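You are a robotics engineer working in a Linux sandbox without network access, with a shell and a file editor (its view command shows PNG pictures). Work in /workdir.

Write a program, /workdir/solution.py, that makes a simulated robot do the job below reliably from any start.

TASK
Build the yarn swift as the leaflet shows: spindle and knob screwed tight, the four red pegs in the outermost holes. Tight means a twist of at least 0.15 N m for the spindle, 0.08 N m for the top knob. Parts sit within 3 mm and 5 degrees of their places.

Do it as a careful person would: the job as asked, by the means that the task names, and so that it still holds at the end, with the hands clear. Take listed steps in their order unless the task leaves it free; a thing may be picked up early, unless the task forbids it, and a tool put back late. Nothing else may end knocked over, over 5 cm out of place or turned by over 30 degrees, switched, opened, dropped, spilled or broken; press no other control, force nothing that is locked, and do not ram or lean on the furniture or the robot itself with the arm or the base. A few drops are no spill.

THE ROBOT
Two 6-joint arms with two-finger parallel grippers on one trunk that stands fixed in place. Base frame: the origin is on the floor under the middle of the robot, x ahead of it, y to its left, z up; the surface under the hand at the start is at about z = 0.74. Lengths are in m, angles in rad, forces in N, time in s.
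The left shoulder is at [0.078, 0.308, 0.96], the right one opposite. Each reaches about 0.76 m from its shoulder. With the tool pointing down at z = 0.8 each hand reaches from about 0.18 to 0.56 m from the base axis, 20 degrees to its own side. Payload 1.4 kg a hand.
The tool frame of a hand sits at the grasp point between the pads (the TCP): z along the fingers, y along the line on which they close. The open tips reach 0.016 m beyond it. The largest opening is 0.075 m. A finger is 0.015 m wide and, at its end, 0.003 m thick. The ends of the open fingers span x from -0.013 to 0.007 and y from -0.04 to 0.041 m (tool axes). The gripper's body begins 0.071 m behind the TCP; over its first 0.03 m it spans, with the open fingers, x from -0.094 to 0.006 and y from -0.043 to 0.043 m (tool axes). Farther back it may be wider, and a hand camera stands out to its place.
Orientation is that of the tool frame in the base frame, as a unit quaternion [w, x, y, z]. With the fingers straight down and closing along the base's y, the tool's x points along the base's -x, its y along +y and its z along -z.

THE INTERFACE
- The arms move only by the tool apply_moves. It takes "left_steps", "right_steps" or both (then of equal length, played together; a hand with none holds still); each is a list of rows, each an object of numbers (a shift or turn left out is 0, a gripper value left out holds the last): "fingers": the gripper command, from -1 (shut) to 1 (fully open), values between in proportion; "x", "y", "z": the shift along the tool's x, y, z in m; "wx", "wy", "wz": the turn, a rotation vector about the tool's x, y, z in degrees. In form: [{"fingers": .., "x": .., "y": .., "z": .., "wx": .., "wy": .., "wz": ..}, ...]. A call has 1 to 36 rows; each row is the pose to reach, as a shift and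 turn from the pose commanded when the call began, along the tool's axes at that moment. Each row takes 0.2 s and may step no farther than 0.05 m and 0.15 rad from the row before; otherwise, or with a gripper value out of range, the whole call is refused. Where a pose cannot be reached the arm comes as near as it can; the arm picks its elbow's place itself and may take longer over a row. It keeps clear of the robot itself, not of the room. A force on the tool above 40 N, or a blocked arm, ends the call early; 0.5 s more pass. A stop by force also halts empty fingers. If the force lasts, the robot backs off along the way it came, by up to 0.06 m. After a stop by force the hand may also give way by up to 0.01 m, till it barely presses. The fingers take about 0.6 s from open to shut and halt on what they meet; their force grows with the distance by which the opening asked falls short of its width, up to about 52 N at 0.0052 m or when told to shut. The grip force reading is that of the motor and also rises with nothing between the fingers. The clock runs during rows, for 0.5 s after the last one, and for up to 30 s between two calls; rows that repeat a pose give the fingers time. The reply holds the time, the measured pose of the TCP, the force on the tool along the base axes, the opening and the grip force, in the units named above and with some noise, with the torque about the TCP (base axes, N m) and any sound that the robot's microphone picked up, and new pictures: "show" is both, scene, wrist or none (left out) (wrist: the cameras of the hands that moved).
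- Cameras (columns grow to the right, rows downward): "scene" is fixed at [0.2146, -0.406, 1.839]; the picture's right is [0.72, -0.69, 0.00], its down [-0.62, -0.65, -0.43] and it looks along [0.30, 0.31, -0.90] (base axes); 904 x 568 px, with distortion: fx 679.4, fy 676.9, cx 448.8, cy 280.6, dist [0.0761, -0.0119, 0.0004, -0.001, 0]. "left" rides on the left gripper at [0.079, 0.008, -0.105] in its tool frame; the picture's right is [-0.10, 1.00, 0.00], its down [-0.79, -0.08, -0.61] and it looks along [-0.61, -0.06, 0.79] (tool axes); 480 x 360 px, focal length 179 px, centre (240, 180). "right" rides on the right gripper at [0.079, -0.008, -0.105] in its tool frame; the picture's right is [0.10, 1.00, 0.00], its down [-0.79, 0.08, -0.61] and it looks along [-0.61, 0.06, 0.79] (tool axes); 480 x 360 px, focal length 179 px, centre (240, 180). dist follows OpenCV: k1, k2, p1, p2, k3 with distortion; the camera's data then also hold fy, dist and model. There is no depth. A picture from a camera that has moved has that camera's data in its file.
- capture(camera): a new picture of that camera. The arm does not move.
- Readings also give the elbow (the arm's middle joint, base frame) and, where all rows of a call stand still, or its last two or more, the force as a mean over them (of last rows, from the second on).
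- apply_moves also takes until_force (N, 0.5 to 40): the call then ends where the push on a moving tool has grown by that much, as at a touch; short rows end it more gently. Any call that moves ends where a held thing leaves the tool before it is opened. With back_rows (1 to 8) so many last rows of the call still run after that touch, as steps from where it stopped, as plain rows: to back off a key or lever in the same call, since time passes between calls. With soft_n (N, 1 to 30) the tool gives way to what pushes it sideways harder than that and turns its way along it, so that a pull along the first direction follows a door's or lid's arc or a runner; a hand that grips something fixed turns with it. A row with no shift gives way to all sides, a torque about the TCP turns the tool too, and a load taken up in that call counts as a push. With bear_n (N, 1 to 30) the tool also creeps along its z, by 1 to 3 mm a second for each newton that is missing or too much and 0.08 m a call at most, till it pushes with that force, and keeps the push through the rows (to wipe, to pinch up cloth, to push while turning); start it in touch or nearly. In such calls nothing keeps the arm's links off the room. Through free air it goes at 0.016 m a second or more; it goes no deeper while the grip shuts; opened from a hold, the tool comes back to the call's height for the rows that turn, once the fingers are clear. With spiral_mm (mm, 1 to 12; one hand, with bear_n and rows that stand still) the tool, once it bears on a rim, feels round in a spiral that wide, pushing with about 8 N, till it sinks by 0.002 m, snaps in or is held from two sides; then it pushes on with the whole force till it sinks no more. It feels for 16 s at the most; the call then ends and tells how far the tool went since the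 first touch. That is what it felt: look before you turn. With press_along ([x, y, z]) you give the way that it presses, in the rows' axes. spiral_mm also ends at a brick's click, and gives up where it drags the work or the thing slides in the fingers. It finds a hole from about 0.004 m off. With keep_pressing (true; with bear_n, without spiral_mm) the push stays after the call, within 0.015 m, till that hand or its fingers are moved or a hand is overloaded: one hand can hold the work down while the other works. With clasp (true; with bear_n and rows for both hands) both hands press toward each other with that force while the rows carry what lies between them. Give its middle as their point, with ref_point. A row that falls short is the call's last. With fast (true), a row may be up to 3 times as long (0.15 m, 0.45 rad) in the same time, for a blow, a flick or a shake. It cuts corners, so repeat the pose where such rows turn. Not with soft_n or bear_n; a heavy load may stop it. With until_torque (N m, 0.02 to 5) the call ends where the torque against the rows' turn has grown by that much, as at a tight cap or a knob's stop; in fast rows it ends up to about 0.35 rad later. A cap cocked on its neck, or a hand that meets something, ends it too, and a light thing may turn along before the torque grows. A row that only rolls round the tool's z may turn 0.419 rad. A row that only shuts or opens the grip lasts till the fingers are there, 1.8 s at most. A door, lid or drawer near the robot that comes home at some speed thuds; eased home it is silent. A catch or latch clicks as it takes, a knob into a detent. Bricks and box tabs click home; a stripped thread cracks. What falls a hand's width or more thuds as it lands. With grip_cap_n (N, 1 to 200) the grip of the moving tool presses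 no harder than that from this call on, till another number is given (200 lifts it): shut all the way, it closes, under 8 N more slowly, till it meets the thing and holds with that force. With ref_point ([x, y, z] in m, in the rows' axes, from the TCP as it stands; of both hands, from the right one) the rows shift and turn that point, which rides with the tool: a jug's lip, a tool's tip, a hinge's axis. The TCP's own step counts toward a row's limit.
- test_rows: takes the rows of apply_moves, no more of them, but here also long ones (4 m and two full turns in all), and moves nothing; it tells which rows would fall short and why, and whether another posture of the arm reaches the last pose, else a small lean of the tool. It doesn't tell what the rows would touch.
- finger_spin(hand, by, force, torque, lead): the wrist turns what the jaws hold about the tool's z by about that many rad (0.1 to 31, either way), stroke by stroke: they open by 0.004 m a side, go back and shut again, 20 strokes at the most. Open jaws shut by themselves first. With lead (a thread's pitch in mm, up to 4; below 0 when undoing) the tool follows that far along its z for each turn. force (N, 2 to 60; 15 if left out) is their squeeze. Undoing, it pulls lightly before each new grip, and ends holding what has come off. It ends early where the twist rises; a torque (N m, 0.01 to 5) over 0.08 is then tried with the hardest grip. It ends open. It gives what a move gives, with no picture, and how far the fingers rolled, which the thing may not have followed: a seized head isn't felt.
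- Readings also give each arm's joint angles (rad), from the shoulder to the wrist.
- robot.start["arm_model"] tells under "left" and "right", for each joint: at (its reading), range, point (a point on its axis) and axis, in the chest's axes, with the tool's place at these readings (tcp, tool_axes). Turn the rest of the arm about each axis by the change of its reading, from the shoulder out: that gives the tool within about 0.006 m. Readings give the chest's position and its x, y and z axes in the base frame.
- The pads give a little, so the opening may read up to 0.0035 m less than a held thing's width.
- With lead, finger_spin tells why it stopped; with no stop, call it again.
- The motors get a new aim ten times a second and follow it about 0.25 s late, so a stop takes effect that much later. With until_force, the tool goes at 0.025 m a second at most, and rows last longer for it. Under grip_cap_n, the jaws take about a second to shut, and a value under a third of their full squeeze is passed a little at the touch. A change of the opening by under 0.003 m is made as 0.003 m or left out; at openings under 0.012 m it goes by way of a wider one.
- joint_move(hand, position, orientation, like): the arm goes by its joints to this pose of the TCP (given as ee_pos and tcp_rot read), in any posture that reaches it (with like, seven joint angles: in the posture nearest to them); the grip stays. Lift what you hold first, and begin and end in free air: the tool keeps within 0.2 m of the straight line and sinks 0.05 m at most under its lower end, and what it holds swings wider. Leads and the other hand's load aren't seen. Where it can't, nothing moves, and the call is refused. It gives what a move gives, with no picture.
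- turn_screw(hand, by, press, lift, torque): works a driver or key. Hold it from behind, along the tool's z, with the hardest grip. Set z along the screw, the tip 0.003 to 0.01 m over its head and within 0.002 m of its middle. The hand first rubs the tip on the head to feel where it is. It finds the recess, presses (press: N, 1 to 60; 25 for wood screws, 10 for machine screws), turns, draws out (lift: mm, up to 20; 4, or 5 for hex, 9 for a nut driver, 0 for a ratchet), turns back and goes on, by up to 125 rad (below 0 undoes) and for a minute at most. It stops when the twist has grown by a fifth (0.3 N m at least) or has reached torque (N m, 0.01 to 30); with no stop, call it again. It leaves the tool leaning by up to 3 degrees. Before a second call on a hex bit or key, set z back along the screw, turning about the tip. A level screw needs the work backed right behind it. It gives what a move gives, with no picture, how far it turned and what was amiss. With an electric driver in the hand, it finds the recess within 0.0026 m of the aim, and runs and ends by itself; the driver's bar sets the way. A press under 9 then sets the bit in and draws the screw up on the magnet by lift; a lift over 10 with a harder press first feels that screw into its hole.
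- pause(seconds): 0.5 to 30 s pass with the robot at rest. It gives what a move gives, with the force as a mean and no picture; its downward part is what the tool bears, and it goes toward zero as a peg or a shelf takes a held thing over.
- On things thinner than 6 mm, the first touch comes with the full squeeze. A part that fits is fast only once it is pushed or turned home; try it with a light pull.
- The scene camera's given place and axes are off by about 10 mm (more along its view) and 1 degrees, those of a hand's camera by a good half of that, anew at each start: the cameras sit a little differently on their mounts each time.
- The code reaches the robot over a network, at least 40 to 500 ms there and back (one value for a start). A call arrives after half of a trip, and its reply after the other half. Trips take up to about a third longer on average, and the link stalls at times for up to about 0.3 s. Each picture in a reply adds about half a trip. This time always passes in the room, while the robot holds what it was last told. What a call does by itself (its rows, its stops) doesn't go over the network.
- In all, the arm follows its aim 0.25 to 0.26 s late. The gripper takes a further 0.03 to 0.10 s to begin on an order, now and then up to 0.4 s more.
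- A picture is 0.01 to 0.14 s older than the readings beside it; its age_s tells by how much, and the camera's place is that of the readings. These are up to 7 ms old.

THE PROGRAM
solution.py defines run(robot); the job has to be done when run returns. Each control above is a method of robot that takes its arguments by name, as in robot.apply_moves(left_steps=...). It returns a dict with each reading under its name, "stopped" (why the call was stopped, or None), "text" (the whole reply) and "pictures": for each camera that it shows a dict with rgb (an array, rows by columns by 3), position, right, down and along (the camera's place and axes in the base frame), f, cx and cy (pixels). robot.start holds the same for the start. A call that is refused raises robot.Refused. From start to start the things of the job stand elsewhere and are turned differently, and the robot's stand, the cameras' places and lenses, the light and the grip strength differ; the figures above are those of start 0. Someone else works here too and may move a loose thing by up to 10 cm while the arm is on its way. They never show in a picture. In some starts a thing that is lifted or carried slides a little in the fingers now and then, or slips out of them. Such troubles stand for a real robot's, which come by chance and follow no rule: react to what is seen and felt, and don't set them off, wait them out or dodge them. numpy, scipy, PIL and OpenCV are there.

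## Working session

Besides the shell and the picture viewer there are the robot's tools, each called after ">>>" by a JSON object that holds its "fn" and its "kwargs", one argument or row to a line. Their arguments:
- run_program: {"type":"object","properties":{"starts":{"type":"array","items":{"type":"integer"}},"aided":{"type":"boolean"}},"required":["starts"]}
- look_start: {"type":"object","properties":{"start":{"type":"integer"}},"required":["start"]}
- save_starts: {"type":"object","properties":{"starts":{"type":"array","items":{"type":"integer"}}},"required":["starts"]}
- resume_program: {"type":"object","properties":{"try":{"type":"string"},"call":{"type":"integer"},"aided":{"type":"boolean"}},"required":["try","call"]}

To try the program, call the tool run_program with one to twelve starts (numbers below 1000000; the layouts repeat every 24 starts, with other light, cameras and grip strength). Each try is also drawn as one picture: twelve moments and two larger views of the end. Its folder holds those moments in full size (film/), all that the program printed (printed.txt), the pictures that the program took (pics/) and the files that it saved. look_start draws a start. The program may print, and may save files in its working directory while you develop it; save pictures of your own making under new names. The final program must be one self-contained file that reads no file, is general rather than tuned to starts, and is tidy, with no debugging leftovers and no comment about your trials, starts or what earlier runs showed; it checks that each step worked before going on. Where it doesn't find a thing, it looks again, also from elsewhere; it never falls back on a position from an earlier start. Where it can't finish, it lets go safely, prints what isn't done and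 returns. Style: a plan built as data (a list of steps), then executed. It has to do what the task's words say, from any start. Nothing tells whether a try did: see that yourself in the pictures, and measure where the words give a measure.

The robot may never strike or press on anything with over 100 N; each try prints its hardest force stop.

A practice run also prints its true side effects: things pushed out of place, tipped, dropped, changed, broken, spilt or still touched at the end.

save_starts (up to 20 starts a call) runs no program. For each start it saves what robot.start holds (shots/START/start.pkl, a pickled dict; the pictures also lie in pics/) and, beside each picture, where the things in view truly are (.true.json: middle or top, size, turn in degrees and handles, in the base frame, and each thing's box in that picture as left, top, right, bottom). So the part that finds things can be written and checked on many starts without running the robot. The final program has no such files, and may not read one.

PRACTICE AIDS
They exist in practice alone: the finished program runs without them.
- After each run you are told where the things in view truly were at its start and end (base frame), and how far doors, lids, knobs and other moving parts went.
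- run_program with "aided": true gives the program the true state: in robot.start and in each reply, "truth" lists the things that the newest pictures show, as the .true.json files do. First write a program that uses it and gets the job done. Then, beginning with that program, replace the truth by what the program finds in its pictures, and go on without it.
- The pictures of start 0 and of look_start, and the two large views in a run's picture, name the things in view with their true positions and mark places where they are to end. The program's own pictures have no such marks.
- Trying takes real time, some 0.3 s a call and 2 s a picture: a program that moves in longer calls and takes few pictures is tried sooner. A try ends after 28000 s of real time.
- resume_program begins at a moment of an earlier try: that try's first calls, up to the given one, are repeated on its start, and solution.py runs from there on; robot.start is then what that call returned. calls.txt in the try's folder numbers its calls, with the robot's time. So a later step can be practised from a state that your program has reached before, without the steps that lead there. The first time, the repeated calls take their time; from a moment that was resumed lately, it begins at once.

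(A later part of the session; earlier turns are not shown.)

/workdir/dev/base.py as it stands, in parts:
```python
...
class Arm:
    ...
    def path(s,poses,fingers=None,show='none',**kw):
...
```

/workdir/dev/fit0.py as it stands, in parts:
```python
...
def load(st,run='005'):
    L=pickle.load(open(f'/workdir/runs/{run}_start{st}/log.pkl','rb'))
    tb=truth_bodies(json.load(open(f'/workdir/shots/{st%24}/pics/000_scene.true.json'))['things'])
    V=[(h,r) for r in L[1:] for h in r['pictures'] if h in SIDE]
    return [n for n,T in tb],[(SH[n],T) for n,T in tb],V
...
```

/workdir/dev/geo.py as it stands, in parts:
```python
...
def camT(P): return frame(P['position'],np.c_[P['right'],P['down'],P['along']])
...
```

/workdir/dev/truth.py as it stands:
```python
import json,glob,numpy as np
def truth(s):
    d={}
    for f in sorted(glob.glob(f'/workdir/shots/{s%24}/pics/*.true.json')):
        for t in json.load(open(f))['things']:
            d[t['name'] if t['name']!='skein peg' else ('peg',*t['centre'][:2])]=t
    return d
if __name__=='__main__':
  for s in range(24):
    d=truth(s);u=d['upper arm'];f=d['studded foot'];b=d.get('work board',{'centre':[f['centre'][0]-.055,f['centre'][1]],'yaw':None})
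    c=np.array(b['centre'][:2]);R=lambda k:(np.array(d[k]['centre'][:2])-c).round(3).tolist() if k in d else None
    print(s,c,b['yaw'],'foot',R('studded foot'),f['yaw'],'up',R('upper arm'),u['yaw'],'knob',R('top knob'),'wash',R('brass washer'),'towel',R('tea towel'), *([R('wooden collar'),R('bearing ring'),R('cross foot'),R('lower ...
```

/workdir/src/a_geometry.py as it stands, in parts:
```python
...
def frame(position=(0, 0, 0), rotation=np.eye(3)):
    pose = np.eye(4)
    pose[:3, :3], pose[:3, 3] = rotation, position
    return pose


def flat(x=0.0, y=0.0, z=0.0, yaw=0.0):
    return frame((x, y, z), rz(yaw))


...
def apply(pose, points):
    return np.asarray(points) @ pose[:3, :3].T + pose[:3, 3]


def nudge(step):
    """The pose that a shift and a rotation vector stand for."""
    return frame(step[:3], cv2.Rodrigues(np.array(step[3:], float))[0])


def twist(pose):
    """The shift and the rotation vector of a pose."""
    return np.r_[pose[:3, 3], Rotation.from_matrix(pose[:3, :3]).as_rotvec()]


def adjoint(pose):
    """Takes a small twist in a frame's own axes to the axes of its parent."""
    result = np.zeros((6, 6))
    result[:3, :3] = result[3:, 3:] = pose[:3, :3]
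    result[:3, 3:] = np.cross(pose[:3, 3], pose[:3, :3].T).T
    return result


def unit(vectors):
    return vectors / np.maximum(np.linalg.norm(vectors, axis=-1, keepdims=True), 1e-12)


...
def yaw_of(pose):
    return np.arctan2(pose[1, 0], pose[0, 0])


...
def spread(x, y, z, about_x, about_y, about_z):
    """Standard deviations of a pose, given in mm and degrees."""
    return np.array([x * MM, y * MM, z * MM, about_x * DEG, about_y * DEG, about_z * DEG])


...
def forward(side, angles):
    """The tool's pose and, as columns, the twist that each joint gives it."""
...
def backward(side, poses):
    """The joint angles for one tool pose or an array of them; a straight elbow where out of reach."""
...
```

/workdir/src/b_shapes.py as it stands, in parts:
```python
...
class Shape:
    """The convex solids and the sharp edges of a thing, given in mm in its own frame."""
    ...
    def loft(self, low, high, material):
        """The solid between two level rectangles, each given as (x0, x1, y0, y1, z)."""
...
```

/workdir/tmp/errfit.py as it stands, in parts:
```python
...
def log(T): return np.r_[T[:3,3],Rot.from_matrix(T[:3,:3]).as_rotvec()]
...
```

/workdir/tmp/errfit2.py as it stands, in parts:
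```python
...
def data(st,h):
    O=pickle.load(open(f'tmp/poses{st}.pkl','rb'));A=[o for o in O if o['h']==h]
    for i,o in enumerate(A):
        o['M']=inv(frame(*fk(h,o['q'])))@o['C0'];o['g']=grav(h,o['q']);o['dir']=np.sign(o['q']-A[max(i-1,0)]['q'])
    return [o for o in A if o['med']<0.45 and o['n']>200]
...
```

```bash
cd /workdir; cat > src/c_vision.py <<'E'
# ---------------------------------------------------------------------------------------------
# Pictures
# ---------------------------------------------------------------------------------------------

RANDOM = np.random.default_rng(0)


def colour(rgb):
    """Brightness, warmth and greenness, on the scale of COLOURS."""
    red, green, blue = np.moveaxis(np.log(np.maximum(rgb, 0) + 8), -1, 0)
    return np.stack([(red + green + blue) / 3, red - blue, 1.2 * (2 * green - red - blue)], -1)


def ramp(values, low, high):
    return np.clip((values - low) / (high - low), 0, 1)


def lookup(image, pixels, method=cv2.INTER_LINEAR):
    pixels = pixels.astype(np.float32)
    return cv2.remap(image, pixels[..., 0], pixels[..., 1], method, borderMode=cv2.BORDER_REPLICATE)


class Picture:
    def __init__(self, data):
        self.rgb = data["rgb"].astype(np.float32)
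        self.light = self.rgb ** 2 / 255
        self.focal = data["f"]
        self.centre = np.array([data["cx"], data["cy"]]) - 0.5
        self.size = np.array(self.rgb.shape[1::-1])

    def project(self, points):
        return points[..., :2] / np.maximum(points[..., 2:], 1e-6) * self.focal + self.centre

    def rays(self, pixels):
        return np.c_[(pixels - self.centre) / self.focal, np.ones(len(pixels))]

    def holds(self, pixels, border=5):
        return ((pixels > border) & (pixels < self.size - 1 - border)).all(-1)

    @cached_property
    def colours(self):
        """The colour of each pixel, with the tint of the grey things taken out."""
        colours = colour(cv2.GaussianBlur(self.rgb, (0, 0), 1.0))
        tint = np.array([-0.07, 0.02])
        for _ in range(3):
            tint = np.median(colours[(abs(colours[..., 1:] - tint) < [0.3, 0.2]).all(-1)][:, 1:], 0)
        return (colours - np.r_[0, tint]).astype(np.float32)

    def likeness(self, material):
        """How much each pixel looks like the material, and whether it tells at all."""
        bright, warm, green = np.moveaxis(self.colours, -1, 0)
        wood, tells = ramp(warm, 0.25, 0.45), np.ones_like(warm)
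        if material == TABLE:
            return ramp(green, 0.12, 0.3) * (1 - wood), 1 - wood
        if material == BRASS:
            return ramp(warm, 0.4, 0.7) * ramp(green, 0.25, 0.45), tells
        if material == WHITE:
            return bright / 0.8, 1 - wood
        if material == BLACK:
            return -bright / 0.8, 1 - wood
        return wood * ramp(green, 0.6, 0.4), tells


@dataclass
class Edges:
    """Points on the predicted edges in a picture, and the real edges found across each."""
    owner: np.ndarray
    pixels: np.ndarray
    normals: np.ndarray
    slopes: np.ndarray      # how far each state of the filter shifts the point, in pixels
    noise: np.ndarray
    weight: np.ndarray
    places: np.ndarray      # half-pixel steps across the edge, refined at the real edges
    strength: np.ndarray

    def __len__(self):
        return len(self.owner)

    def __getitem__(self, chosen):
        return Edges(*(values[chosen] for values in vars(self).values()))

    def nearest(self, shift, blur):
        """The place of the best real edge near each shifted point, and how well it fits."""
        fit = self.strength * np.exp(-0.5 * ((self.places - shift[:, None]) / blur) ** 2)
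        best = np.arange(len(self)), fit.argmax(1)
        return self.places[best], fit[best]

    def confirmed(self, step):
        return self.nearest(self.slopes @ step, 0.4 + self.noise[:, None])[1] > 0.35

    def search(self, cov, start):
        """The likely change of the state that lays most points on real edges, and their number."""
        root = np.linalg.cholesky(cov + 1e-14 * np.eye(len(cov)))
        effect = self.slopes @ root
        basis = root @ np.linalg.eigh(effect.T @ effect)[1][:, -7:]
        effect, shift = self.slopes @ basis, self.slopes @ start
        span = self.places.shape[1]
        steps = (np.arange(span) - span // 2) / 2
        rows = np.arange(len(self)) * (span + 2)
        best, mean, scatter = np.zeros(7), np.zeros(7), 1.5 * np.eye(7)
        first = np.clip(np.sqrt((effect ** 2).sum(1).mean()) / 2, 0.6, 4)
        for blur in np.geomspace(first, 0.6, int(3 + 2.5 * first)):
            kernel = np.exp(-0.5 * ((steps[:, None] - steps) / blur) ** 2)
            table = np.pad(np.minimum(self.strength @ kernel, 1), ((0, 0), (1, 1))).ravel()
            trials = np.vstack([0 * best, best, RANDOM.multivariate_normal(mean, scatter, 250)])
            columns = np.clip(2 * (shift + trials @ effect.T) + span // 2 + 1.5, 0, span + 1).astype(int)
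            scores = table[rows + columns].sum(1) - 0.5 * (trials ** 2).sum(1)
            elite = trials[np.argsort(-scores)[:25]]
            scatter = 0.25 * scatter + 0.75 * (elite - mean).T @ (elite - mean) / len(elite)
            best, mean = elite[0], elite.mean(0)
        step, _ = self.solve(cov, -start, start + basis @ best)
        return step, self.nearest(self.slopes @ step, 0.25 + self.noise[:, None])[1].sum()

    def solve(self, cov, gone, step):
        """A robust Kalman update from step on, for a state that lies by gone off its prior mean."""
        for blur in (1.0, 0.7, 0.5, 0.4):
            places, fit = self.nearest(self.slopes @ step, blur + self.noise[:, None])
            weighted = self.slopes.T * (self.weight * fit)
            after = np.linalg.solve(np.eye(len(cov)) + cov @ weighted @ self.slopes, cov)
            step = after @ (weighted @ (places + self.slopes @ gone)) - gone
        return step, (after + after.T) / 2


def scan(picture, pixels, normals, materials, sides, reach):
    """Looks across predicted edges for real ones with the right change of colour."""
    steps = np.arange(-2 * reach - 5, 2 * reach + 6) / 2
    grid = pixels[:, None] + steps[:, None] * normals[:, None]
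    along = (normals[:, ::-1] * [1, -1])[:, None]
    light = sum(lookup(picture.light, grid + k * along, cv2.INTER_CUBIC) for k in (-1, 0, 1)) / 3
    pairs = (light[:, 1:] + light[:, :-1]) / 2
    rise = np.linalg.norm(pairs[:, 5:-2] - pairs[:, 2:-5], axis=2)
    before, here, after = rise[:, :-2], rise[:, 1:-1], rise[:, 2:]
    places = steps[5:-5] + np.clip((before - after) / np.minimum(before - 2 * here + after, -1e-6), -1, 1) / 4
    shades = colour(np.sqrt(255 * np.maximum(pairs, 0)))
    change = shades[:, 9:] - shades[:, :-9]
    expected = COLOURS[materials[1]] - COLOURS[materials[0]]
    expected[:, 0] -= sides[1] * 1.0 - sides[0]
    hue = (expected[:, 1:] ** 2).sum(1, keepdims=True)
    by_hue = ramp((change[..., 1:] * expected[:, None, 1:]).sum(2) / np.maximum(hue, 1e-6), 0.15, 0.4)
    by_shade = ramp(change[..., 0] * np.sign(expected[:, :1]), 0.08, 0.3)
    by_any = ramp(np.linalg.norm(change, axis=2), 0.15, 0.5)
    loose = np.isin(materials, (UNKNOWN, STEEL)).any(0)
    plain = np.isin(materials, (HOLE, GRIPPER, WHITE)).any(0) | (hue[:, 0] < 0.1)
    strength = np.select([(loose | plain & (abs(expected[:, 0]) < 0.35))[:, None], plain[:, None]],
                         [by_any, by_shade], by_hue)
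    strongest = cv2.dilate(here, np.ones((1, 9)))
    return places, strength * ((here >= before) & (here > after)) * ramp(here / (strongest + 1e-6), 0.4, 0.9)


# ---------------------------------------------------------------------------------------------
# The estimate of the world
# ---------------------------------------------------------------------------------------------

class Node:
    """A frame with a pose in its parent. Its error, a twist in its own axes, is part of the filter."""

    def __init__(self, name, parent, pose, shape=None, kind=None):
        self.name, self.parent, self.pose, self.kind = name, parent, pose, kind
        self.shape = kind.shape if kind else shape
        self.states = None
        self.stray = None       # how it may get displaced unnoticed, as a covariance
        self.known = True

    def world(self):
        return self.parent.world() @ self.pose if self.parent else self.pose

    def under(self, node):
        return self is node or self.parent is not None and self.parent.under(node)

    def motions(self):
        return adjoint(self.world())

    def correct(self, step):
        self.pose = self.pose @ nudge(step)


class Tool(Node):
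    """A tool frame at the end of joints whose readings are off by a lasting and a passing error."""
    OFFSETS = np.array([0.012, 0.01, 0.01, 0.04, 0.035, 0.035])
    WOBBLE = np.array([0.004, 0.003, 0.003, 0.005, 0.004, 0.004])

    def __init__(self, side, parent, angles):
        super().__init__(side, parent, None, PALM)
        self.angles, self.errors = angles, np.zeros(12)
        self.errors[3] = 0.05
        self.correct(0)

    def offsets(self):
        return self.errors[:6] + self.errors[6:]

    def motions(self):
        return np.tile(adjoint(self.parent.world()) @ self.screws, 2)

    def correct(self, step):
        self.errors = self.errors + step
        self.pose, self.screws = forward(self.name, self.angles + self.offsets())


@dataclass
class Sighting:
    """How many edge points of a thing a picture should show, and the share of them that it does."""
    count: int = 0
    share: float = 0.0
    strayed: bool = False


class World:
    def __init__(self):
        self.nodes, self.cov = [], np.zeros((0, 0))
        self.board = self.add(Node("board", None, flat(0.43, 0.06, 0.748), BOARD), spread(60, 100, 3, 0.1, 0.1, 2.5))
        self.table = self.add(Node("table", self.board, np.eye(4), TABLE_TOP))

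    def add(self, node, sigmas=None):
        self.nodes.append(node)
        if sigmas is not None:
            node.states = slice(len(self.cov), len(self.cov) + len(sigmas))
            self.cov = np.pad(self.cov, (0, len(sigmas)))
            self.loosen(node, sigmas)
        return node

    def bodies(self):
        return [node for node in self.nodes if node.shape and node.known]

    def jacobian(self, node):
        """The twist of a node in the base frame for each state of the filter."""
        result = np.zeros((6, len(self.cov)))
        while node:
            if node.states:
                result[:, node.states] = node.motions()
            node = node.parent
        return result

    def correct(self, step):
        for node in self.nodes:
            if node.states:
                node.correct(step[node.states])

    def widened(self, cov, node, extra):
        cov = cov.copy()
        cov[node.states, node.states] += extra
        return cov

    def loosen(self, node, sigmas):
        self.cov = self.widened(self.cov, node, np.diag(sigmas ** 2))

    def reset(self, node, parent, pose, sigmas):
        """Forgets what was known of a node and puts it somewhere anew."""
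        node.parent, node.pose, node.known = parent, pose, True
        self.cov[node.states] = self.cov[:, node.states] = 0
        self.loosen(node, sigmas)

    def reparent(self, node, parent):
        """Lets a node move with another parent from now on."""
        change = np.eye(len(self.cov))
        change[node.states] = adjoint(inv(node.world())) @ (self.jacobian(node) - self.jacobian(parent))
        self.cov = change @ self.cov @ change.T
        node.parent, node.pose = parent, inv(parent.world()) @ node.world()

    def relative(self, node, other, axes):
        """The twist of node against other, in the frame axes, for each state of the filter."""
        return adjoint(inv(axes)) @ (self.jacobian(node) - self.jacobian(other))

    def inform(self, slopes, misses, sigmas):
        """A Kalman update with something that is known apart from the pictures."""
        gain = np.linalg.solve(slopes @ self.cov @ slopes.T + np.diag(np.square(sigmas)), slopes @ self.cov).T
        self.correct(gain @ misses)
        self.cov = self.cov - gain @ slopes @ self.cov

    def move(self, tool, angles):
        """Takes new joint readings; the passing errors change the more, the farther the arm went."""
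        passing = slice(tool.states.start + 6, tool.states.stop)
        kept = np.exp(-abs(angles - tool.angles).max() / 0.25)
        self.cov[passing] *= kept
        self.cov[:, passing] *= kept
        self.cov[passing, passing] += np.diag(tool.WOBBLE ** 2 * (1.2 - kept ** 2))
        tool.angles = angles
        tool.correct(np.r_[np.zeros(6), (kept - 1) * tool.errors[6:]])

    def cast(self, view, rays, bodies):
        """What the rays of a camera at view meet first: depth, material, normal and the node's number."""
        depth, material = np.full(len(rays), np.inf), np.zeros(len(rays), int)
        normal, owner = np.zeros(rays.shape), np.full(len(rays), -1)
        for node in bodies:
            pose = node.world()
            seen = inv(view) @ pose
            corners = apply(seen, node.shape.corners)
            bounds = corners[:, :2] / np.maximum(corners[:, 2:], 1e-4)
            near = np.flatnonzero(((rays[:, :2] >= bounds.min(0)) & (rays[:, :2] <= bounds.max(0))).all(1))
            if len(near) and corners[:, 2].max() > 0:
                found = node.shape.cast(inv(seen)[:3, 3], rays[near] @ seen[:3, :3])
                first = found[0] < depth[near]
                hit = near[first]
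                depth[hit], material[hit], owner[hit] = found[0][first], found[1][first], self.nodes.index(node)
                normal[hit] = found[2][first] @ pose[:3, :3].T
        return depth, material, normal, owner

    def outlines(self, picture, view, nodes):
        """Evenly spaced points on the edges of the nodes that fall into the picture."""
        rows = [np.zeros((0, 7))]
        for node in nodes:
            seen = inv(view) @ node.world()
            points, steps, lines = node.shape.edges(inv(seen)[:3, 3])
            points = apply(seen, points)
            pixels = picture.project(points)
            steps = picture.project(points + steps @ seen[:3, :3].T) - pixels
            spacing = 1.5 if node.kind and node.kind.round else 6 if node is self.board else 3
            passed = np.cumsum(np.minimum(np.linalg.norm(steps, axis=1) / spacing, 1)).astype(int)
            kept = (np.diff(passed, prepend=0) > 0) & picture.holds(pixels) & (points[:, 2] > 0.02)
            number = self.nodes.index(node)
            rows.append(np.c_[points, unit(steps[:, ::-1]) * [-1, 1], 0 * lines + number, lines + 1000 * number][kept])
        rows = np.vstack(rows)
        return rows[:, :3], rows[:, 3:5], rows[:, 5].astype(int), rows[:, 6].astype(int)

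    def edges(self, picture, camera, nodes, reach=10):
        """The edges of the nodes that the camera should see, matched with the picture."""
        view = camera.world()
        points, normals, owner, lines = self.outlines(picture, view, nodes)
        pixels = picture.project(points)
        rays = picture.rays(np.vstack([pixels + k * normals for k in (-2.6, -0.5, 0, 0.5, 2.6)]))
        depth, material, facing, met = (values.reshape(5, len(points), *values.shape[1:])
                                        for values in self.cast(view, rays, self.bodies()))
        own = met == owner
        alike = (material[:, None] == material) & ((facing[:, None] * facing).sum(-1) > 0.5 * np.isfinite(depth) - 0.01)
        crowded = ~(alike[0, 1] & alike[3, 4])
        border = material[1] != material[3]
        kept = (depth[2] > points[:, 2] - MM) & own[[1, 3]].any(0) & ~alike[1, 3] & (border | ~crowded)
        kept &= (own | (depth > points[:, 2] - 0.005)).all(0) & (material[0] != material[4]) | kept & ~border & own.all(0)
        if not kept.any():
            return Edges(owner[kept], *np.zeros((2, 0, 2)), np.zeros((0, len(self.cov))), *np.zeros((2, 0)),
                         *np.zeros((2, 0, 1)))
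        points, pixels, normals, owner, lines = (values[kept] for values in (points, pixels, normals, owner, lines))
        material, sides = material[[0, 4]][:, kept], (facing[[0, 4], :, 2] < 0.6)[:, kept]
        grounded = (sides & own[[0, 4]][:, kept] & (depth[[4, 0]] < depth[2] + 0.008)[:, kept]).any(0) & border[kept]
        noise = np.where(crowded[kept] | grounded | (material == STEEL).any(0), 0.55, 0.25)
        noise[owner == self.nodes.index(self.board)] = 0.6
        _, line, counts = np.unique(lines, return_inverse=True, return_counts=True)
        pull = np.c_[normals, -(normals * points[:, :2]).sum(1) / points[:, 2]] * picture.focal / points[:, 2:]
        pull, slopes = np.c_[pull, np.cross(points, pull)], np.zeros((len(points), len(self.cov)))
        for number in np.unique(owner):
            slopes[owner == number] = pull[owner == number] @ self.relative(self.nodes[number], camera, view)
        return Edges(owner, pixels, normals, slopes, noise, 1 / (noise ** 2 * (1 + 0.12 * counts[line])),
                     *scan(picture, pixels, normals, material, sides, reach))

    def observe(self, picture, camera, focus=()):
        """Corrects the estimate with a picture, and tells how well each part in it was seen."""
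        nodes = [self.board] + [node for node in self.bodies() if node.kind]
        edges = self.edges(picture, camera, nodes)
        prior, strayed = self.cov, set()
        step = still = np.zeros(len(prior))

        def members(node):
            inner = [other for other in focus if other.under(node) and other is not node]
            return np.isin(edges.owner, [number for number, other in enumerate(self.nodes)
                                         if other.under(node) and not any(map(other.under, inner))])

        used = members(self.board)
        if used.any():
            step, _ = edges[used].search(prior, step)
        step, cov = edges[used].solve(prior, still, step)
        for node in list(focus) + [node for node in nodes if node.stray is not None and node not in focus]:
            chosen = members(node)
            part = edges[chosen]
            if len(part) < 10 or node not in focus and (len(part) < 30 or part.confirmed(step).mean() > 0.6):
                continue
            step, score = part.search(cov, step)
            if node.stray is not None:
                wider, better = part.search(self.widened(cov, node, node.stray), step)
                if better > score + 3 + 0.1 * len(part) and part.confirmed(wider).mean() > 0.5:
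                    prior, step = self.widened(prior, node, node.stray), wider
                    strayed.add(node)
            used |= chosen
            step, cov = edges[used].solve(prior, still, step)
        self.correct(step)
        if len(edges) and abs(edges.slopes @ step).max() > 1:
            edges = self.edges(picture, camera, nodes, reach=3)
            step, cov = edges.solve(prior, step, still)
            self.correct(step)
        self.cov = cov
        confirmed = edges.confirmed(step) if len(edges) else edges.noise
        shown = {node: confirmed[edges.owner == self.nodes.index(node)] for node in nodes}
        return {node: Sighting(len(hits), hits.mean(), node in strayed) for node, hits in shown.items() if len(hits)}

    def adjust(self, picture, camera, nodes, cov, reaches):
        """Fits the edges of some nodes alone, from afar; returns the covariance after it."""
        gone = step = np.zeros(len(cov))
        for reach in reaches:
            edges = self.edges(picture, camera, nodes, reach)
            if len(edges) < 10:
                return cov, Sighting()
            step = edges.search(cov * (reach / reaches[0]) ** 2, 0 * step)[0] if reach > 3 else 0 * step
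            step, after = edges.solve(cov, gone, step)
            self.correct(step)
            gone = gone + step
        return after, Sighting(len(edges), edges.confirmed(step).mean())

    def register(self, picture, camera):
        """Lays the board's outline on the border between the felt and the table, from any first guess."""
        view = camera.world()
        pixels = RANDOM.uniform(0, picture.size - 1, (4000, 2))
        green, tells = (lookup(image, pixels[None])[0] for image in picture.likeness(TABLE))
        rays = picture.rays(pixels)
        free = np.isinf(self.cast(view, rays, [node for node in self.bodies() if not node.under(self.board)])[0])
        kept = free & (tells > 0.9) & (rays @ view[2, :3] < -0.45)
        rays, green = rays[kept], green[kept]
        slopes = self.relative(camera, self.board, view)
        prior = slopes @ self.cov @ slopes.T
        mean, scatter, seen = np.zeros(6), prior, inv(self.board.world()) @ view
        for soft in np.geomspace(0.02, 0.002, 16):
            trials = RANDOM.multivariate_normal(mean, scatter, 300)
            eyes = apply(seen, trials[:, :3])[:, :, None]
            aims = seen[:3, :3] @ Rotation.from_rotvec(trials[:, 3:]).as_matrix() @ rays.T
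            spots = eyes - aims * eyes[:, 2:] / np.minimum(aims[:, 2:], -0.05)
            beyond = np.maximum(abs(spots[:, 0]) - BOARD_X, abs(spots[:, 1]) - BOARD_Y)
            inside = ramp(beyond, soft, -soft)
            scores = (inside * (0.5 - 2 * green) - (1 - inside) * (1 - green) * ramp(beyond, 0.04, 0.025)).sum(1)
            elite = trials[np.argsort((trials @ np.linalg.inv(prior) * trials).sum(1) - scores)[:30]]
            scatter = 0.3 * scatter + 0.7 * (elite - mean).T @ (elite - mean) / len(elite)
            mean = elite.mean(0)
        cov = self.cov
        self.inform(slopes, mean, spread(5, 5, 5, 0.8, 0.8, 0.8))
        self.cov, seen = self.adjust(picture, camera, [self.board], self.cov, (8, 3))
        return seen

    def lying(self, kind, x, y, yaw=0.0):
        """The pose of a thing that rests at this place on the board, or on the table beside it."""
        beside = abs(x) > BOARD_X or abs(y) > BOARD_Y
        return flat(x, y, -BOARD_THICKNESS if beside else kind.rest * MM, yaw)

    def candidates(self, picture, camera, node, centre, radius):
        """Places on the board where a patch of the node's colour and size shows, the best first."""
        kind, cell = node.kind, 3 * MM
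        xs, ys = np.arange(-0.26, 0.3, cell), np.arange(-0.56, 0.5, cell)
        grid = np.stack(np.meshgrid(xs, ys, [(kind.level + kind.rest) * MM], indexing="ij"), -1)[:, :, 0]
        pixels = picture.project(apply(inv(camera.world()) @ self.board.world(), grid))
        shown = picture.holds(pixels, 1)
        others = [other for other in self.bodies() if other not in (node, self.board, self.table)]
        shown[shown] = np.isinf(self.cast(camera.world(), picture.rays(pixels[shown]), others)[0])
        like, tells = (lookup(image, pixels) for image in picture.likeness(kind.material))
        tells = tells * shown
        half = int(kind.length * MM / 2 / cell) + 7
        u, v = np.mgrid[-half:half + 1, -half:half + 1] * cell / MM
        best, turn = np.zeros(shown.shape), np.zeros(shown.shape)
        for yaw in [0] if kind.round else np.arange(0, np.pi, 10 / kind.length):
            along, across = u * np.cos(yaw) + v * np.sin(yaw), v * np.cos(yaw) - u * np.sin(yaw)
            beyond = (np.hypot(u, v) - kind.width / 2 if kind.round
                      else np.maximum(abs(along) - kind.length / 2, abs(across) - kind.width / 2))
            kernels = [(mask / mask.sum()).astype(np.float32) for mask in (beyond < -1, (beyond > 3) & (beyond < 14))]
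            (inner, inner_seen), (outer, outer_seen) = (
                [cv2.filter2D(image, -1, kernel, borderType=cv2.BORDER_CONSTANT) for image in (like * tells, tells)]
                for kernel in kernels)
            score = inner / np.maximum(inner_seen, 0.01) - outer / np.maximum(outer_seen, 0.01)
            score *= ramp(np.minimum(inner_seen, 1.5 * outer_seen), 0.3, 0.7)
            turn[score > best], best = yaw, np.maximum(best, score)
        best[np.hypot(grid[..., 0] - centre[0], grid[..., 1] - centre[1]) > radius] = 0
        peaks = np.argwhere((best > 0.25) & (best == cv2.dilate(best, np.ones((11, 11)))))
        peaks = sorted(map(tuple, peaks), key=lambda peak: -best[peak])[:5]
        return [self.lying(kind, *grid[peak][:2], turn[peak]) for peak in peaks]

    def try_at(self, picture, camera, node, parent, pose, sigmas):
        """Fits one node near a pose without changing the estimate; returns the fitted pose and its sighting."""
        before = node.parent, node.pose, node.known
        node.parent, node.pose, node.known = parent, pose, True
        _, seen = self.adjust(picture, camera, [node], self.widened(0 * self.cov, node, np.diag(sigmas ** 2)), (10, 5, 3))
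        pose = node.pose
        node.parent, node.pose, node.known = before
        return pose, seen


E
cat > build.sh <<'E'
#!/bin/bash
cd /workdir; cat src/[a-z]_*.py > dev/swift.py
E
chmod +x build.sh; ./build.sh
cat > dev/viz.py <<'E'
import cv2,numpy as np
def draw(world,picture,camera,s=2,gain=1.5,nodes=None,box=None):
    im=cv2.convertScaleAbs(cv2.resize(picture.rgb[...,::-1],None,fx=s,fy=s,interpolation=cv2.INTER_CUBIC),alpha=gain)
    e=world.edges(picture,camera,nodes or [world.board]+[n for n in world.bodies() if n.kind],3)
    if len(e):
      ok=e.confirmed(np.zeros(len(world.cov)))
      for p,o,n in zip(np.round((e.pixels+.5)*s-.5).astype(int),ok,e.noise):
        im[p[1]:p[1]+1+(s>3),p[0]:p[0]+1+(s>3)]=((0,255,0) if n<.4 else (255,255,0)) if o else (255,0,255)
    return im if box is None else im[box[1]*s:box[3]*s,box[0]*s:box[2]*s]
def sheet(ims,fn,cols=2):
    ims=list(ims)
    while len(ims)%cols: ims.append(ims[0]*0)
    cv2.imwrite(fn,np.vstack([np.hstack(ims[i:i+cols]) for i in range(0,len(ims),cols)]))
E
cat > tmp/t1.py <<'E'
import sys,pickle,time; sys.path.insert(0,'/workdir/dev')
from swift import *
from viz import *
from truth import truth
np.set_printoptions(precision=3,suppress=True,linewidth=200)
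def rpose(r,h):
    q=r[h+'_tcp_rot'];return frame(r[h+'_ee_pos'],Rotation.from_quat([*q[1:],q[0]]).as_matrix())
ims=[];G=[]
for s in range(24):
    r=pickle.load(open(f'shots/{s}/start.pkl','rb'));W=World();t0=time.time();out=[]
    for h in ('right','left'):
        P=r['pictures'][h];pic=Picture(P)
        stand=W.add(Node('stand',None,flat(0.011,0,-.004)),spread(10,5,4,.4,.4,.1))
        tool=W.add(Tool(h,stand,backward(h,rpose(r,h))),np.r_[Tool.OFFSETS,Tool.WOBBLE])
        M=inv(rpose(r,h))@frame(P['position'],np.c_[P['right'],P['down'],P['along']])
        cam=W.add(Node('cam',tool,M,CAMERA),spread(6,6,6,.4,.4,.4))
        F=[W.add(Node('f',tool,flat(y=k*r[h+'_gripper_width']/2),FINGERS[k])) for k in(1,-1)]
        W.cov,seen=W.adjust(pic,cam,F,W.cov,(24,12,5,3))
        G.append(np.r_[M[:3,3],cam.pose[:3,3]]*[1,SIDES[h],1,1,SIDES[h],1]*1e3)
        sb=W.register(pic,cam) if h=='right' else seen
        out+=[f'{h[0]} fing {seen.count} {seen.share:.2f} {G[-1][3:].round(1)} board {sb.count} {sb.share:.2f}']
        if h=='right' and s%2==1: ims.append(draw(W,pic,cam,1,nodes=F+[W.board]))
    f=truth(s)['studded foot']
    print(s,*out,(W.board.pose[:2,3]-f['centre'][:2]+[.055,0]),round(yaw_of(W.board.pose)/DEG-f['yaw']-90,1),round(time.time()-t0,1))
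G=np.array(G);print(G.mean(0),G.std(0),np.corrcoef(G.T)[:3,3:])
sheet(ims,'tmp/w.png',3)
E
python3 tmp/t1.py
```

```text
0 r fing 123 0.95 [  81.1   14.3 -104.6] board 188 0.93 l fing 109 0.93 [  83.2    2.3 -114.4] board 109 0.93 [ 0.01  -0.004] 1.1 0.4
1 r fing 119 0.89 [  74.6   13.5 -109.4] board 107 0.83 l fing 119 0.98 [  85.3    7.8 -106.4] board 119 0.98 [-0.005 -0.002] 0.2 0.3
2 r fing 141 0.89 [ 70.2   6.3 -97.5] board 175 0.92 l fing 106 0.98 [  86.3   13.3 -115.1] board 106 0.98 [-0.005 -0.004] 2.2 0.3
3 r fing 106 0.75 [  86.8    7.8 -115.5] board 79 0.90 l fing 127 0.88 [  81.    12.  -102.9] board 127 0.88 [ 0.001 -0.001] 1.8 0.3
4 r fing 117 0.88 [  86.8    6.9 -107. ] board 77 0.95 l fing 122 0.89 [  77.8   10.9 -106.2] board 122 0.89 [ 0.002 -0.004] 0.5 0.3
5 r fing 128 0.90 [  75.4   11.2 -102.9] board 120 0.88 l fing 102 0.94 [  86.2   12.4 -119. ] board 102 0.94 [ 0.001 -0.002] 0.9 0.3
6 r fing 127 0.81 [  82.2    9.9 -102.2] board 121 0.79 l fing 107 0.83 [  82.1   12.  -115.9] board 107 0.83 [ 0.008 -0.009] 1.1 0.3
7 r fing 102 0.97 [  85.2   14.3 -118.5] board 125 0.70 l fing 117 0.97 [  75.3   10.2 -110.5] board 117 0.97 [ 0.006 -0.003] -0.3 0.3
8 r fing 113 0.85 [  83.6   11.6 -111.5] board 162 0.92 l fing 122 0.93 [  70.9   11.5 -108.1] board 122 0.93 [ 0.003 -0.004] -1.2 0.3
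9 r fing 134 0.84 [  74.1   10.2 -100.1] board 157 0.91 l fing 116 0.91 [  74.9   10.7 -110.7] board 116 0.91 [ 0.004 -0.002] -0.4 0.3
10 r fing 104 0.85 [  87.    11.5 -117.4] board 170 0.93 l fing 116 0.95 [  79.6    7.3 -110.2] board 116 0.95 [-0.003  0.001] -0.6 0.3
11 r fing 132 0.78 [  76.2    9.7 -101.4] board 110 0.95 l fing 122 0.87 [  79.1    5.  -106.9] board 122 0.87 [-0.003 -0.001] -0.7 0.3
12 r fing 116 0.94 [  84.3    6.7 -108.9] board 170 0.93 l fing 110 0.95 [  81.3   10.4 -113. ] board 110 0.95 [ 0.016 -0.006] -0.9 0.3
13 r fing 131 0.85 [  68.7   10.2 -103.5] board 117 0.82 l fing 129 0.90 [  79.3    9.9 -101.9] board 129 0.90 [-0.006  0.   ] 1.6 0.3
14 r fing 114 0.93 [  76.8    5.8 -112.7] board 99 0.90 l fing 134 0.90 [  67.8    2.3 -103. ] board 134 0.90 [ 0.012 -0.004] -1.3 0.3
15 r fing 118 0.87 [  75.1    8.1 -110. ] board 93 0.95 l fing 117 0.97 [  83.5   16.9 -108.2] board 117 0.97 [0.005 0.003] 2.2 0.3
16 r fing 133 0.88 [  72.3    4.1 -101.6] board 170 0.91 l fing 108 0.91 [  86.3   11.8 -113.9] board 108 0.91 [ 0.01  -0.008] -1.0 0.3
17 r fing 131 0.78 [  79.5    5.5 -100.8] board 126 0.86 l fing 109 0.94 [  77.5    9.1 -115.9] board 109 0.94 [ 0.015 -0.013] -1.6 0.3
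18 r fing 126 0.74 [  80.1    7.4 -103.4] board 153 0.93 l fing 117 0.94 [  81.3   10.3 -108.6] board 117 0.94 [ 0.014 -0.008] -2.0 0.3
19 r fing 124 0.84 [  73.5    0.1 -107.2] board 98 0.87 l fing 112 0.93 [  82.3   12.5 -111. ] board 112 0.93 [ 0.007 -0.003] 0.6 0.3
20 r fing 110 0.85 [  89.9   17.6 -111.6] board 102 0.83 l fing 119 0.91 [  77.4    9.5 -108.3] board 119 0.91 [0.011 0.003] 0.9 0.3
21 r fing 111 0.92 [  85.8   10.8 -111.5] board 63 0.83 l fing 109 0.95 [  80.1   10.9 -114.4] board 109 0.95 [-0.021  0.025] 2.1 0.3
22 r fing 118 0.89 [  75.1   10.  -109.9] board 172 0.93 l fing 129 0.90 [  76.    11.8 -102.9] board 129 0.90 [ 0.001 -0.007] 0.4 0.3
23 r fing 111 0.86 [  82.4   11.9 -112.9] board 118 0.93 l fing 119 0.97 [  77.9   15.2 -107.4] board 119 0.97 [0.001 0.   ] 1.1 0.3
[  79.06     7.656 -105.08    79.561    9.823 -108.683] [1.143 0.656 0.975 5.245 3.573 5.277] [[-0.234 -0.163  0.241]
 [-0.295 -0.154  0.281]
 [ 0.047  0.109 -0.316]]
```

View /workdir/tmp/w.png

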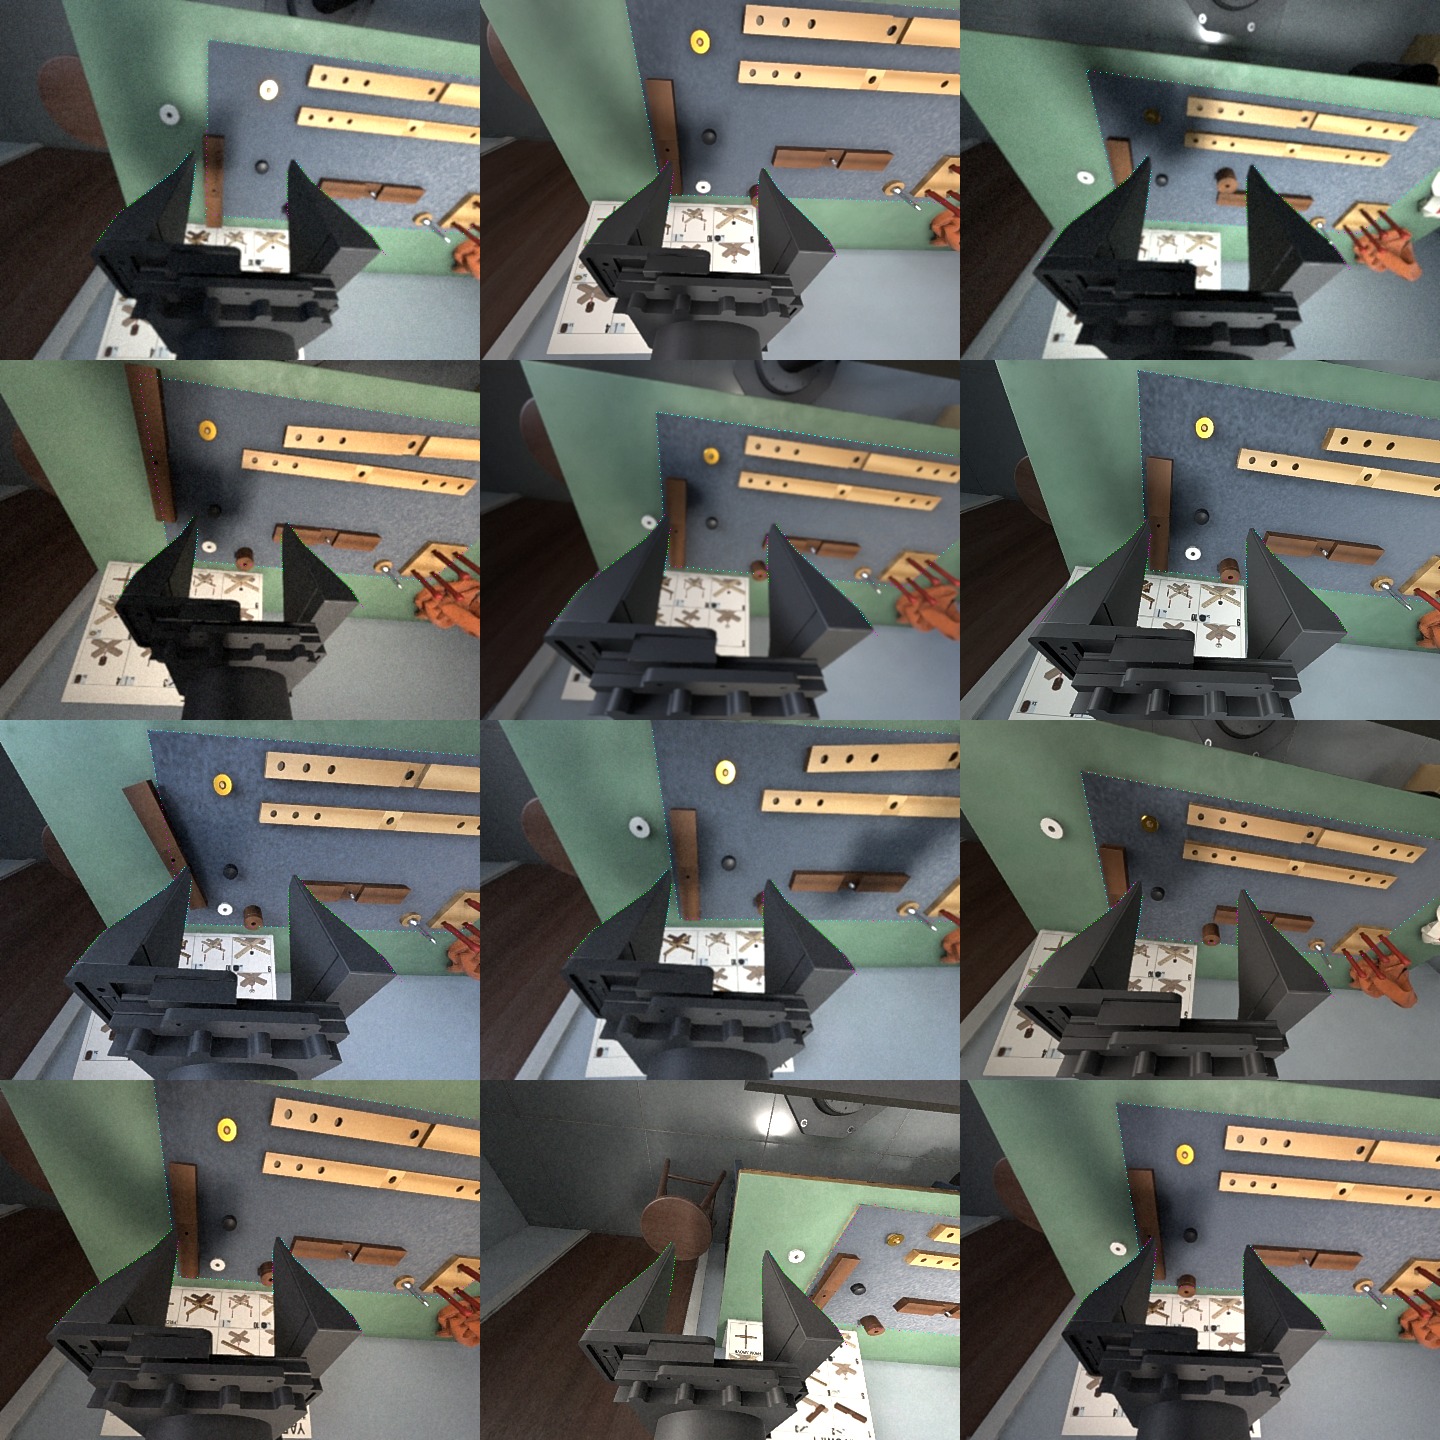

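```bash
cd /workdir; cat > tmp/a.py <<'E'
import sys; sys.path.insert(0,'/workdir/dev')
from fit0 import *
from errfit import log
L=pickle.load(open('runs/005_start8/log.pkl','rb'))
x,MM_=pickle.load(open('tmp/fing2.pkl','rb'))
for hh in SIDE:
  M0=None
  for r in [r for r in L if hh in r['pictures']][:40:5]:
    M=inv(frame(*pose(r,hh)))@camT(r['pictures'][hh]);M0=M if M0 is None else M0
    print(hh,M[:3,3]*1e3,log(inv(M0)@M)[3:]*1e3,pose(r,hh)[0],r[hh+'_tcp_rot'])
  print('fit',MM_[8,hh][:3,3]*1e3,log(inv(M0)@MM_[8,hh])[3:]*1e3)
E
cd tmp; python3 - <<'E'
import os;os.chdir('/workdir');import sys;sys.path.insert(0,'tmp');exec(open('tmp/a.py').read())
E
```

```text
left [  81.     8.  -103.1] [0. 0. 0.] [0.3 0.4 1. ] [-0.003, -0.001, 1.0, 0.007]
left [  82.     8.6 -103.4] [ 0.8 -1.8 -0.6] [0.3 0.1 0.9] [-0.04, 0.83, 0.534, 0.156]
left [  80.7    7.6 -103.2] [1.8 1.  1.1] [0.5 0.3 0.9] [-0.004, 0.031, 0.997, 0.066]
left [  81.4    8.6 -103.7] [ 0.7  0.1 -1.5] [0.5 0.  0.9] [0.132, 0.634, 0.74, -0.18]
left [  81.4    7.5 -103. ] [-0.5  0.9  0.6] [ 0.4 -0.   1. ] [0.018, -0.384, 0.923, -0.032]
left [  80.7    7.4 -103.2] [0.8 1.4 2. ] [0.4 0.2 0.9] [0.249, -0.385, 0.888, 0.04]
left [  81.     7.9 -102.9] [ 1.9 -0.9  0.3] [0.3 0.2 0.9] [0.233, -0.109, 0.966, 0.011]
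left [  82.2    8.9 -103.3] [-0.2 -2.5 -2.1] [0.3 0.2 0.9] [-0.024, 0.803, 0.568, 0.181]
fit [  71.3    8.7 -108.1] [  4.1 -15.6  -0.6]
right [  80.1   -7.2 -105.4] [-0. -0. -0.] [ 0.3 -0.2  1. ] [0.003, 0.0, 1.0, 0.005]
right [  79.8   -6.9 -105.8] [ 0.2 -0.1 -0.2] [ 0.4 -0.1  0.9] [0.154, -0.13, 0.98, -0.008]
right [  78.1   -7.5 -105. ] [-3.5 -1.1 -0.9] [ 0.3 -0.1  0.9] [-0.028, 0.911, -0.408, -0.057]
right [  79.4   -6.8 -105.6] [-1.6 -0.8  1.3] [ 0.3 -0.   0.9] [0.152, -0.264, 0.952, -0.015]
right [  78.8   -7.  -105.1] [-0.9  0.2 -1. ] [ 0.3 -0.2  0.9] [0.128, -0.563, 0.815, 0.054]
right [  78.9   -6.6 -105. ] [-1.9  1.3 -0.4] [ 0.3 -0.3  0.9] [-0.104, -0.589, 0.801, -0.018]
right [  80.3   -8.5 -104.8] [ 0.2  0.2 -0.8] [ 0.4 -0.   0.9] [-0.17, 0.406, 0.896, 0.062]
right [  79.9   -6.9 -104.9] [-2.3  0.2 -0.9] [ 0.3 -0.2  0.9] [-0.211, -0.341, 0.915, -0.051]
fit [  83.6  -10.1 -111.2] [ 6.   5.5 -1.4]
```

```bash
cd /workdir; cat > tmp/t2.py <<'E'
import sys,pickle,time; sys.path.insert(0,'/workdir/dev')
from swift import *
np.set_printoptions(precision=2,suppress=True,linewidth=200)
def mount(h):
    s=SIDES[h];a=unit(np.array([-.6084,-.06*s,.7913]));r=np.array([-.0977*s,.9952,0]);r=unit(r-a*(a@r))
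    return frame([.079,.0077*s,-.105],np.c_[r,np.cross(a,r),a])
G=[];RES={}
for s in range(24):
    r=pickle.load(open(f'shots/{s}/start.pkl','rb'))
    for h in SIDES:
        W=World();W.board.known=W.table.known=False;pic=Picture(r['pictures'][h])
        tool=W.add(Node(h,None,frame(R:=(0,0,1),DOWN),PALM))
        cam=W.add(Node('cam',tool,mount(h),CAMERA),spread(6,6,6,.3,.3,.3))
        F=[W.add(Node('f',tool,flat(y=k*r[h+'_gripper_width']/2),FINGERS[k])) for k in(1,-1)]
        W.cov,seen=W.adjust(pic,cam,F,W.cov,(24,12,5,3))
        d=cam.pose@inv(mount(h));G.append(np.r_[cam.pose[:3,3]*[1,SIDES[h],1],twist(d)[3:]*[SIDES[h],1,SIDES[h]]]*1e3)
        for k,f in zip((1,-1),F):
            e=W.edges(pic,cam,[f],3);pl,fit=e.nearest(np.zeros(len(e)),1.5)
            P,N,o,l=W.outlines(pic,cam.world(),[f]);uv=pic.project(P);i=[np.argmin(abs(uv-p).sum(1)) for p in e.pixels]
            X=apply(cam.pose,P[i])*1e3
            for x,p,q,n in zip(X,pl,fit,e.normals):
                if q>.3: RES.setdefault((k*SIDES[h],x[0]>5.9,int(x[2]//8*8)),[]).append(p*np.sign(n[0])*k)
G=np.array(G);print(G.mean(0),G.std(0),G[::2].mean(0),G[1::2].mean(0),np.sqrt(np.diag(W.cov))[-6:]*1e3,sep='\n')
for k in (1,-1):
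    for o in (True,False): print(k,o,{z:round(float(np.median(v)),2) for (a,b,z),v in sorted(RES.items()) if a==k and b==o and len(v)>20})
E
python3 tmp/t2.py
```

```text
[  79.52    9.55 -108.61   10.26    1.81   10.48]
[5.2  3.71 5.36 5.76 5.84 3.17]
[  79.57   10.17 -109.69   10.31    1.76   10.93]
[  79.48    8.94 -107.53   10.21    1.85   10.03]
[0.62 0.24 0.22 1.94 3.77 2.34]
1 True {-72: -0.91, -64: -0.24, -56: 0.04, -48: 0.25, -40: 0.29, -32: 0.35, -24: 0.37, -16: -0.03, -8: -0.07, 0: -0.1, 8: -0.19}
1 False {-24: 0.08, -16: 0.09, -8: 0.05, 0: 0.02, 8: 0.06}
-1 True {-72: 0.51, -64: 1.19, -56: -0.34, -48: -0.4, -40: -0.17, -32: -0.02, -24: 0.13, -16: -0.23, -8: -0.13, 0: -0.05, 8: -0.04}
-1 False {-16: -0.17, -8: 0.11, 0: 0.13, 8: 0.12}
```

```bash
cd /workdir; cat > tmp/t3.py <<'E'
import sys,pickle,time; sys.path.insert(0,'/workdir/dev')
import swift
from swift import *
np.set_printoptions(precision=2,suppress=True,linewidth=200)
def mount(h):
    s=SIDES[h];a=unit(np.array([-.6084,-.06*s,.7913]));r=np.array([-.0977*s,.9952,0]);r=unit(r-a*(a@r))
    return frame([.079,.0077*s,-.105],np.c_[r,np.cross(a,r),a])
Z=np.array([-48.5,-14,1.5,16]);
def fing(sign,T,XB):
    sections=[(-64.5,-94,24.5)]+list(zip(Z,XB,T))
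    rect=[(b,6,*sorted((0,sign*t)),z) for z,b,t in sections];sh=Shape()
    for a,b in zip(rect,rect[1:]): sh.loft(a,b,GRIPPER)
    sh.line(*[(6,sign*t,z) for z,_,t in sections[1:]]);return sh.line(*[(b,0,z) for z,b,_ in sections[2:]])
T={1:np.array([23.5,8.3,5.5,2.95]),-1:np.array([23.5,8.3,5.5,2.95])};XB=np.array([-70,-27,-18.2,-5.3])
S=[pickle.load(open(f'shots/{s}/start.pkl','rb')) for s in range(24)];M={}
for it in range(5):
  G=[];RES={1:[],-1:[]};SH=[]
  for s,r in enumerate(S):
    for h in SIDES:
        W=World();W.board.known=W.table.known=False;pic=Picture(r['pictures'][h])
        tool=W.add(Node(h,None,frame((0,0,1),DOWN),PALM))
        cam=W.add(Node('cam',tool,mount(h),CAMERA),spread(6,6,6,*[.03 if it<4 else .35]*3))
        F=[W.add(Node('f',tool,flat(y=k*r[h+'_gripper_width']/2),fing(k,T[k*SIDES[h]],XB))) for k in(1,-1)]
        W.cov,seen=W.adjust(pic,cam,F,W.cov,(24,12,5,3));SH.append(seen.share)
        d=cam.pose@inv(mount(h));G.append(np.r_[cam.pose[:3,3]*[1,SIDES[h],1],twist(d)[3:]*[SIDES[h],1,SIDES[h]]]*1e3)
        for k,f in zip((1,-1),F):
            e=W.edges(pic,cam,[f],3);pl,fit=e.nearest(np.zeros(len(e)),1.5)
            P,N,o,l=W.outlines(pic,cam.world(),[f]);uv=pic.project(P);i=[np.argmin(abs(uv-p).sum(1)) for p in e.pixels]
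            for x,p,q,n,dep in zip(apply(cam.pose,P[i])*1e3,pl,fit,e.normals,P[i,2]):
                if q>.3 and x[0]>5.9: RES[k*SIDES[h]].append((x[2],p/n[0]*k*dep/.1794))
  G=np.array(G);print(G.mean(0),G.std(0),np.min(SH),np.mean(SH))
  for k in (1,-1):
    a=np.array(RES[k]);B=np.array([np.interp(a[:,0],Z,e) for e in np.eye(4)]).T;c=np.linalg.lstsq(B,np.clip(a[:,1],-1,1),rcond=None)[0]
    if it<4: T[k]=T[k]+c*1.3
    print(k,T[k],c)
E
python3 tmp/t3.py
```

```text
[  79.83    7.34 -105.4     0.11    0.09   -0.04] [5.31 3.72 5.48 0.65 0.19 0.33] 0.7623762376237624 0.9412632823285053
1 [23.17  8.75  5.07  2.88] [-0.26  0.34 -0.33 -0.06]
-1 [23.35  8.8   5.15  2.8 ] [-0.12  0.39 -0.27 -0.12]
[  79.79    7.32 -105.19    0.03    0.04   -0.01] [5.31 3.71 5.46 0.71 0.18 0.36] 0.7865168539325843 0.9457959109741498
1 [23.29  8.61  5.13  2.86] [ 0.09 -0.1   0.05 -0.01]
-1 [23.45  8.79  5.2   2.87] [ 0.07 -0.01  0.04  0.06]
[  79.81    7.31 -105.18    0.01    0.02    0.  ] [5.3  3.71 5.46 0.7  0.18 0.36] 0.7865168539325843 0.9441183610456415
1 [23.26  8.66  5.1   2.91] [-0.02  0.04 -0.02  0.04]
-1 [23.48  8.83  5.23  2.89] [0.02 0.03 0.02 0.01]
[  79.82    7.3  -105.17   -0.01    0.03    0.01] [5.31 3.71 5.46 0.7  0.18 0.36] 0.7745098039215687 0.9433713442634032
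1 [23.28  8.67  5.13  2.9 ] [ 0.02  0.01  0.02 -0.01]
-1 [23.5   8.85  5.25  2.92] [0.02 0.02 0.02 0.02]
[  79.83    7.47 -105.1     0.53   -0.09    1.02] [5.36 3.75 5.35 5.17 5.61 3.19] 0.83 0.9602371975774701
1 [23.28  8.67  5.13  2.9 ] [0.01 0.02 0.01 0.03]
-1 [23.5   8.85  5.25  2.92] [ 0.03  0.02 -0.02  0.05]
```

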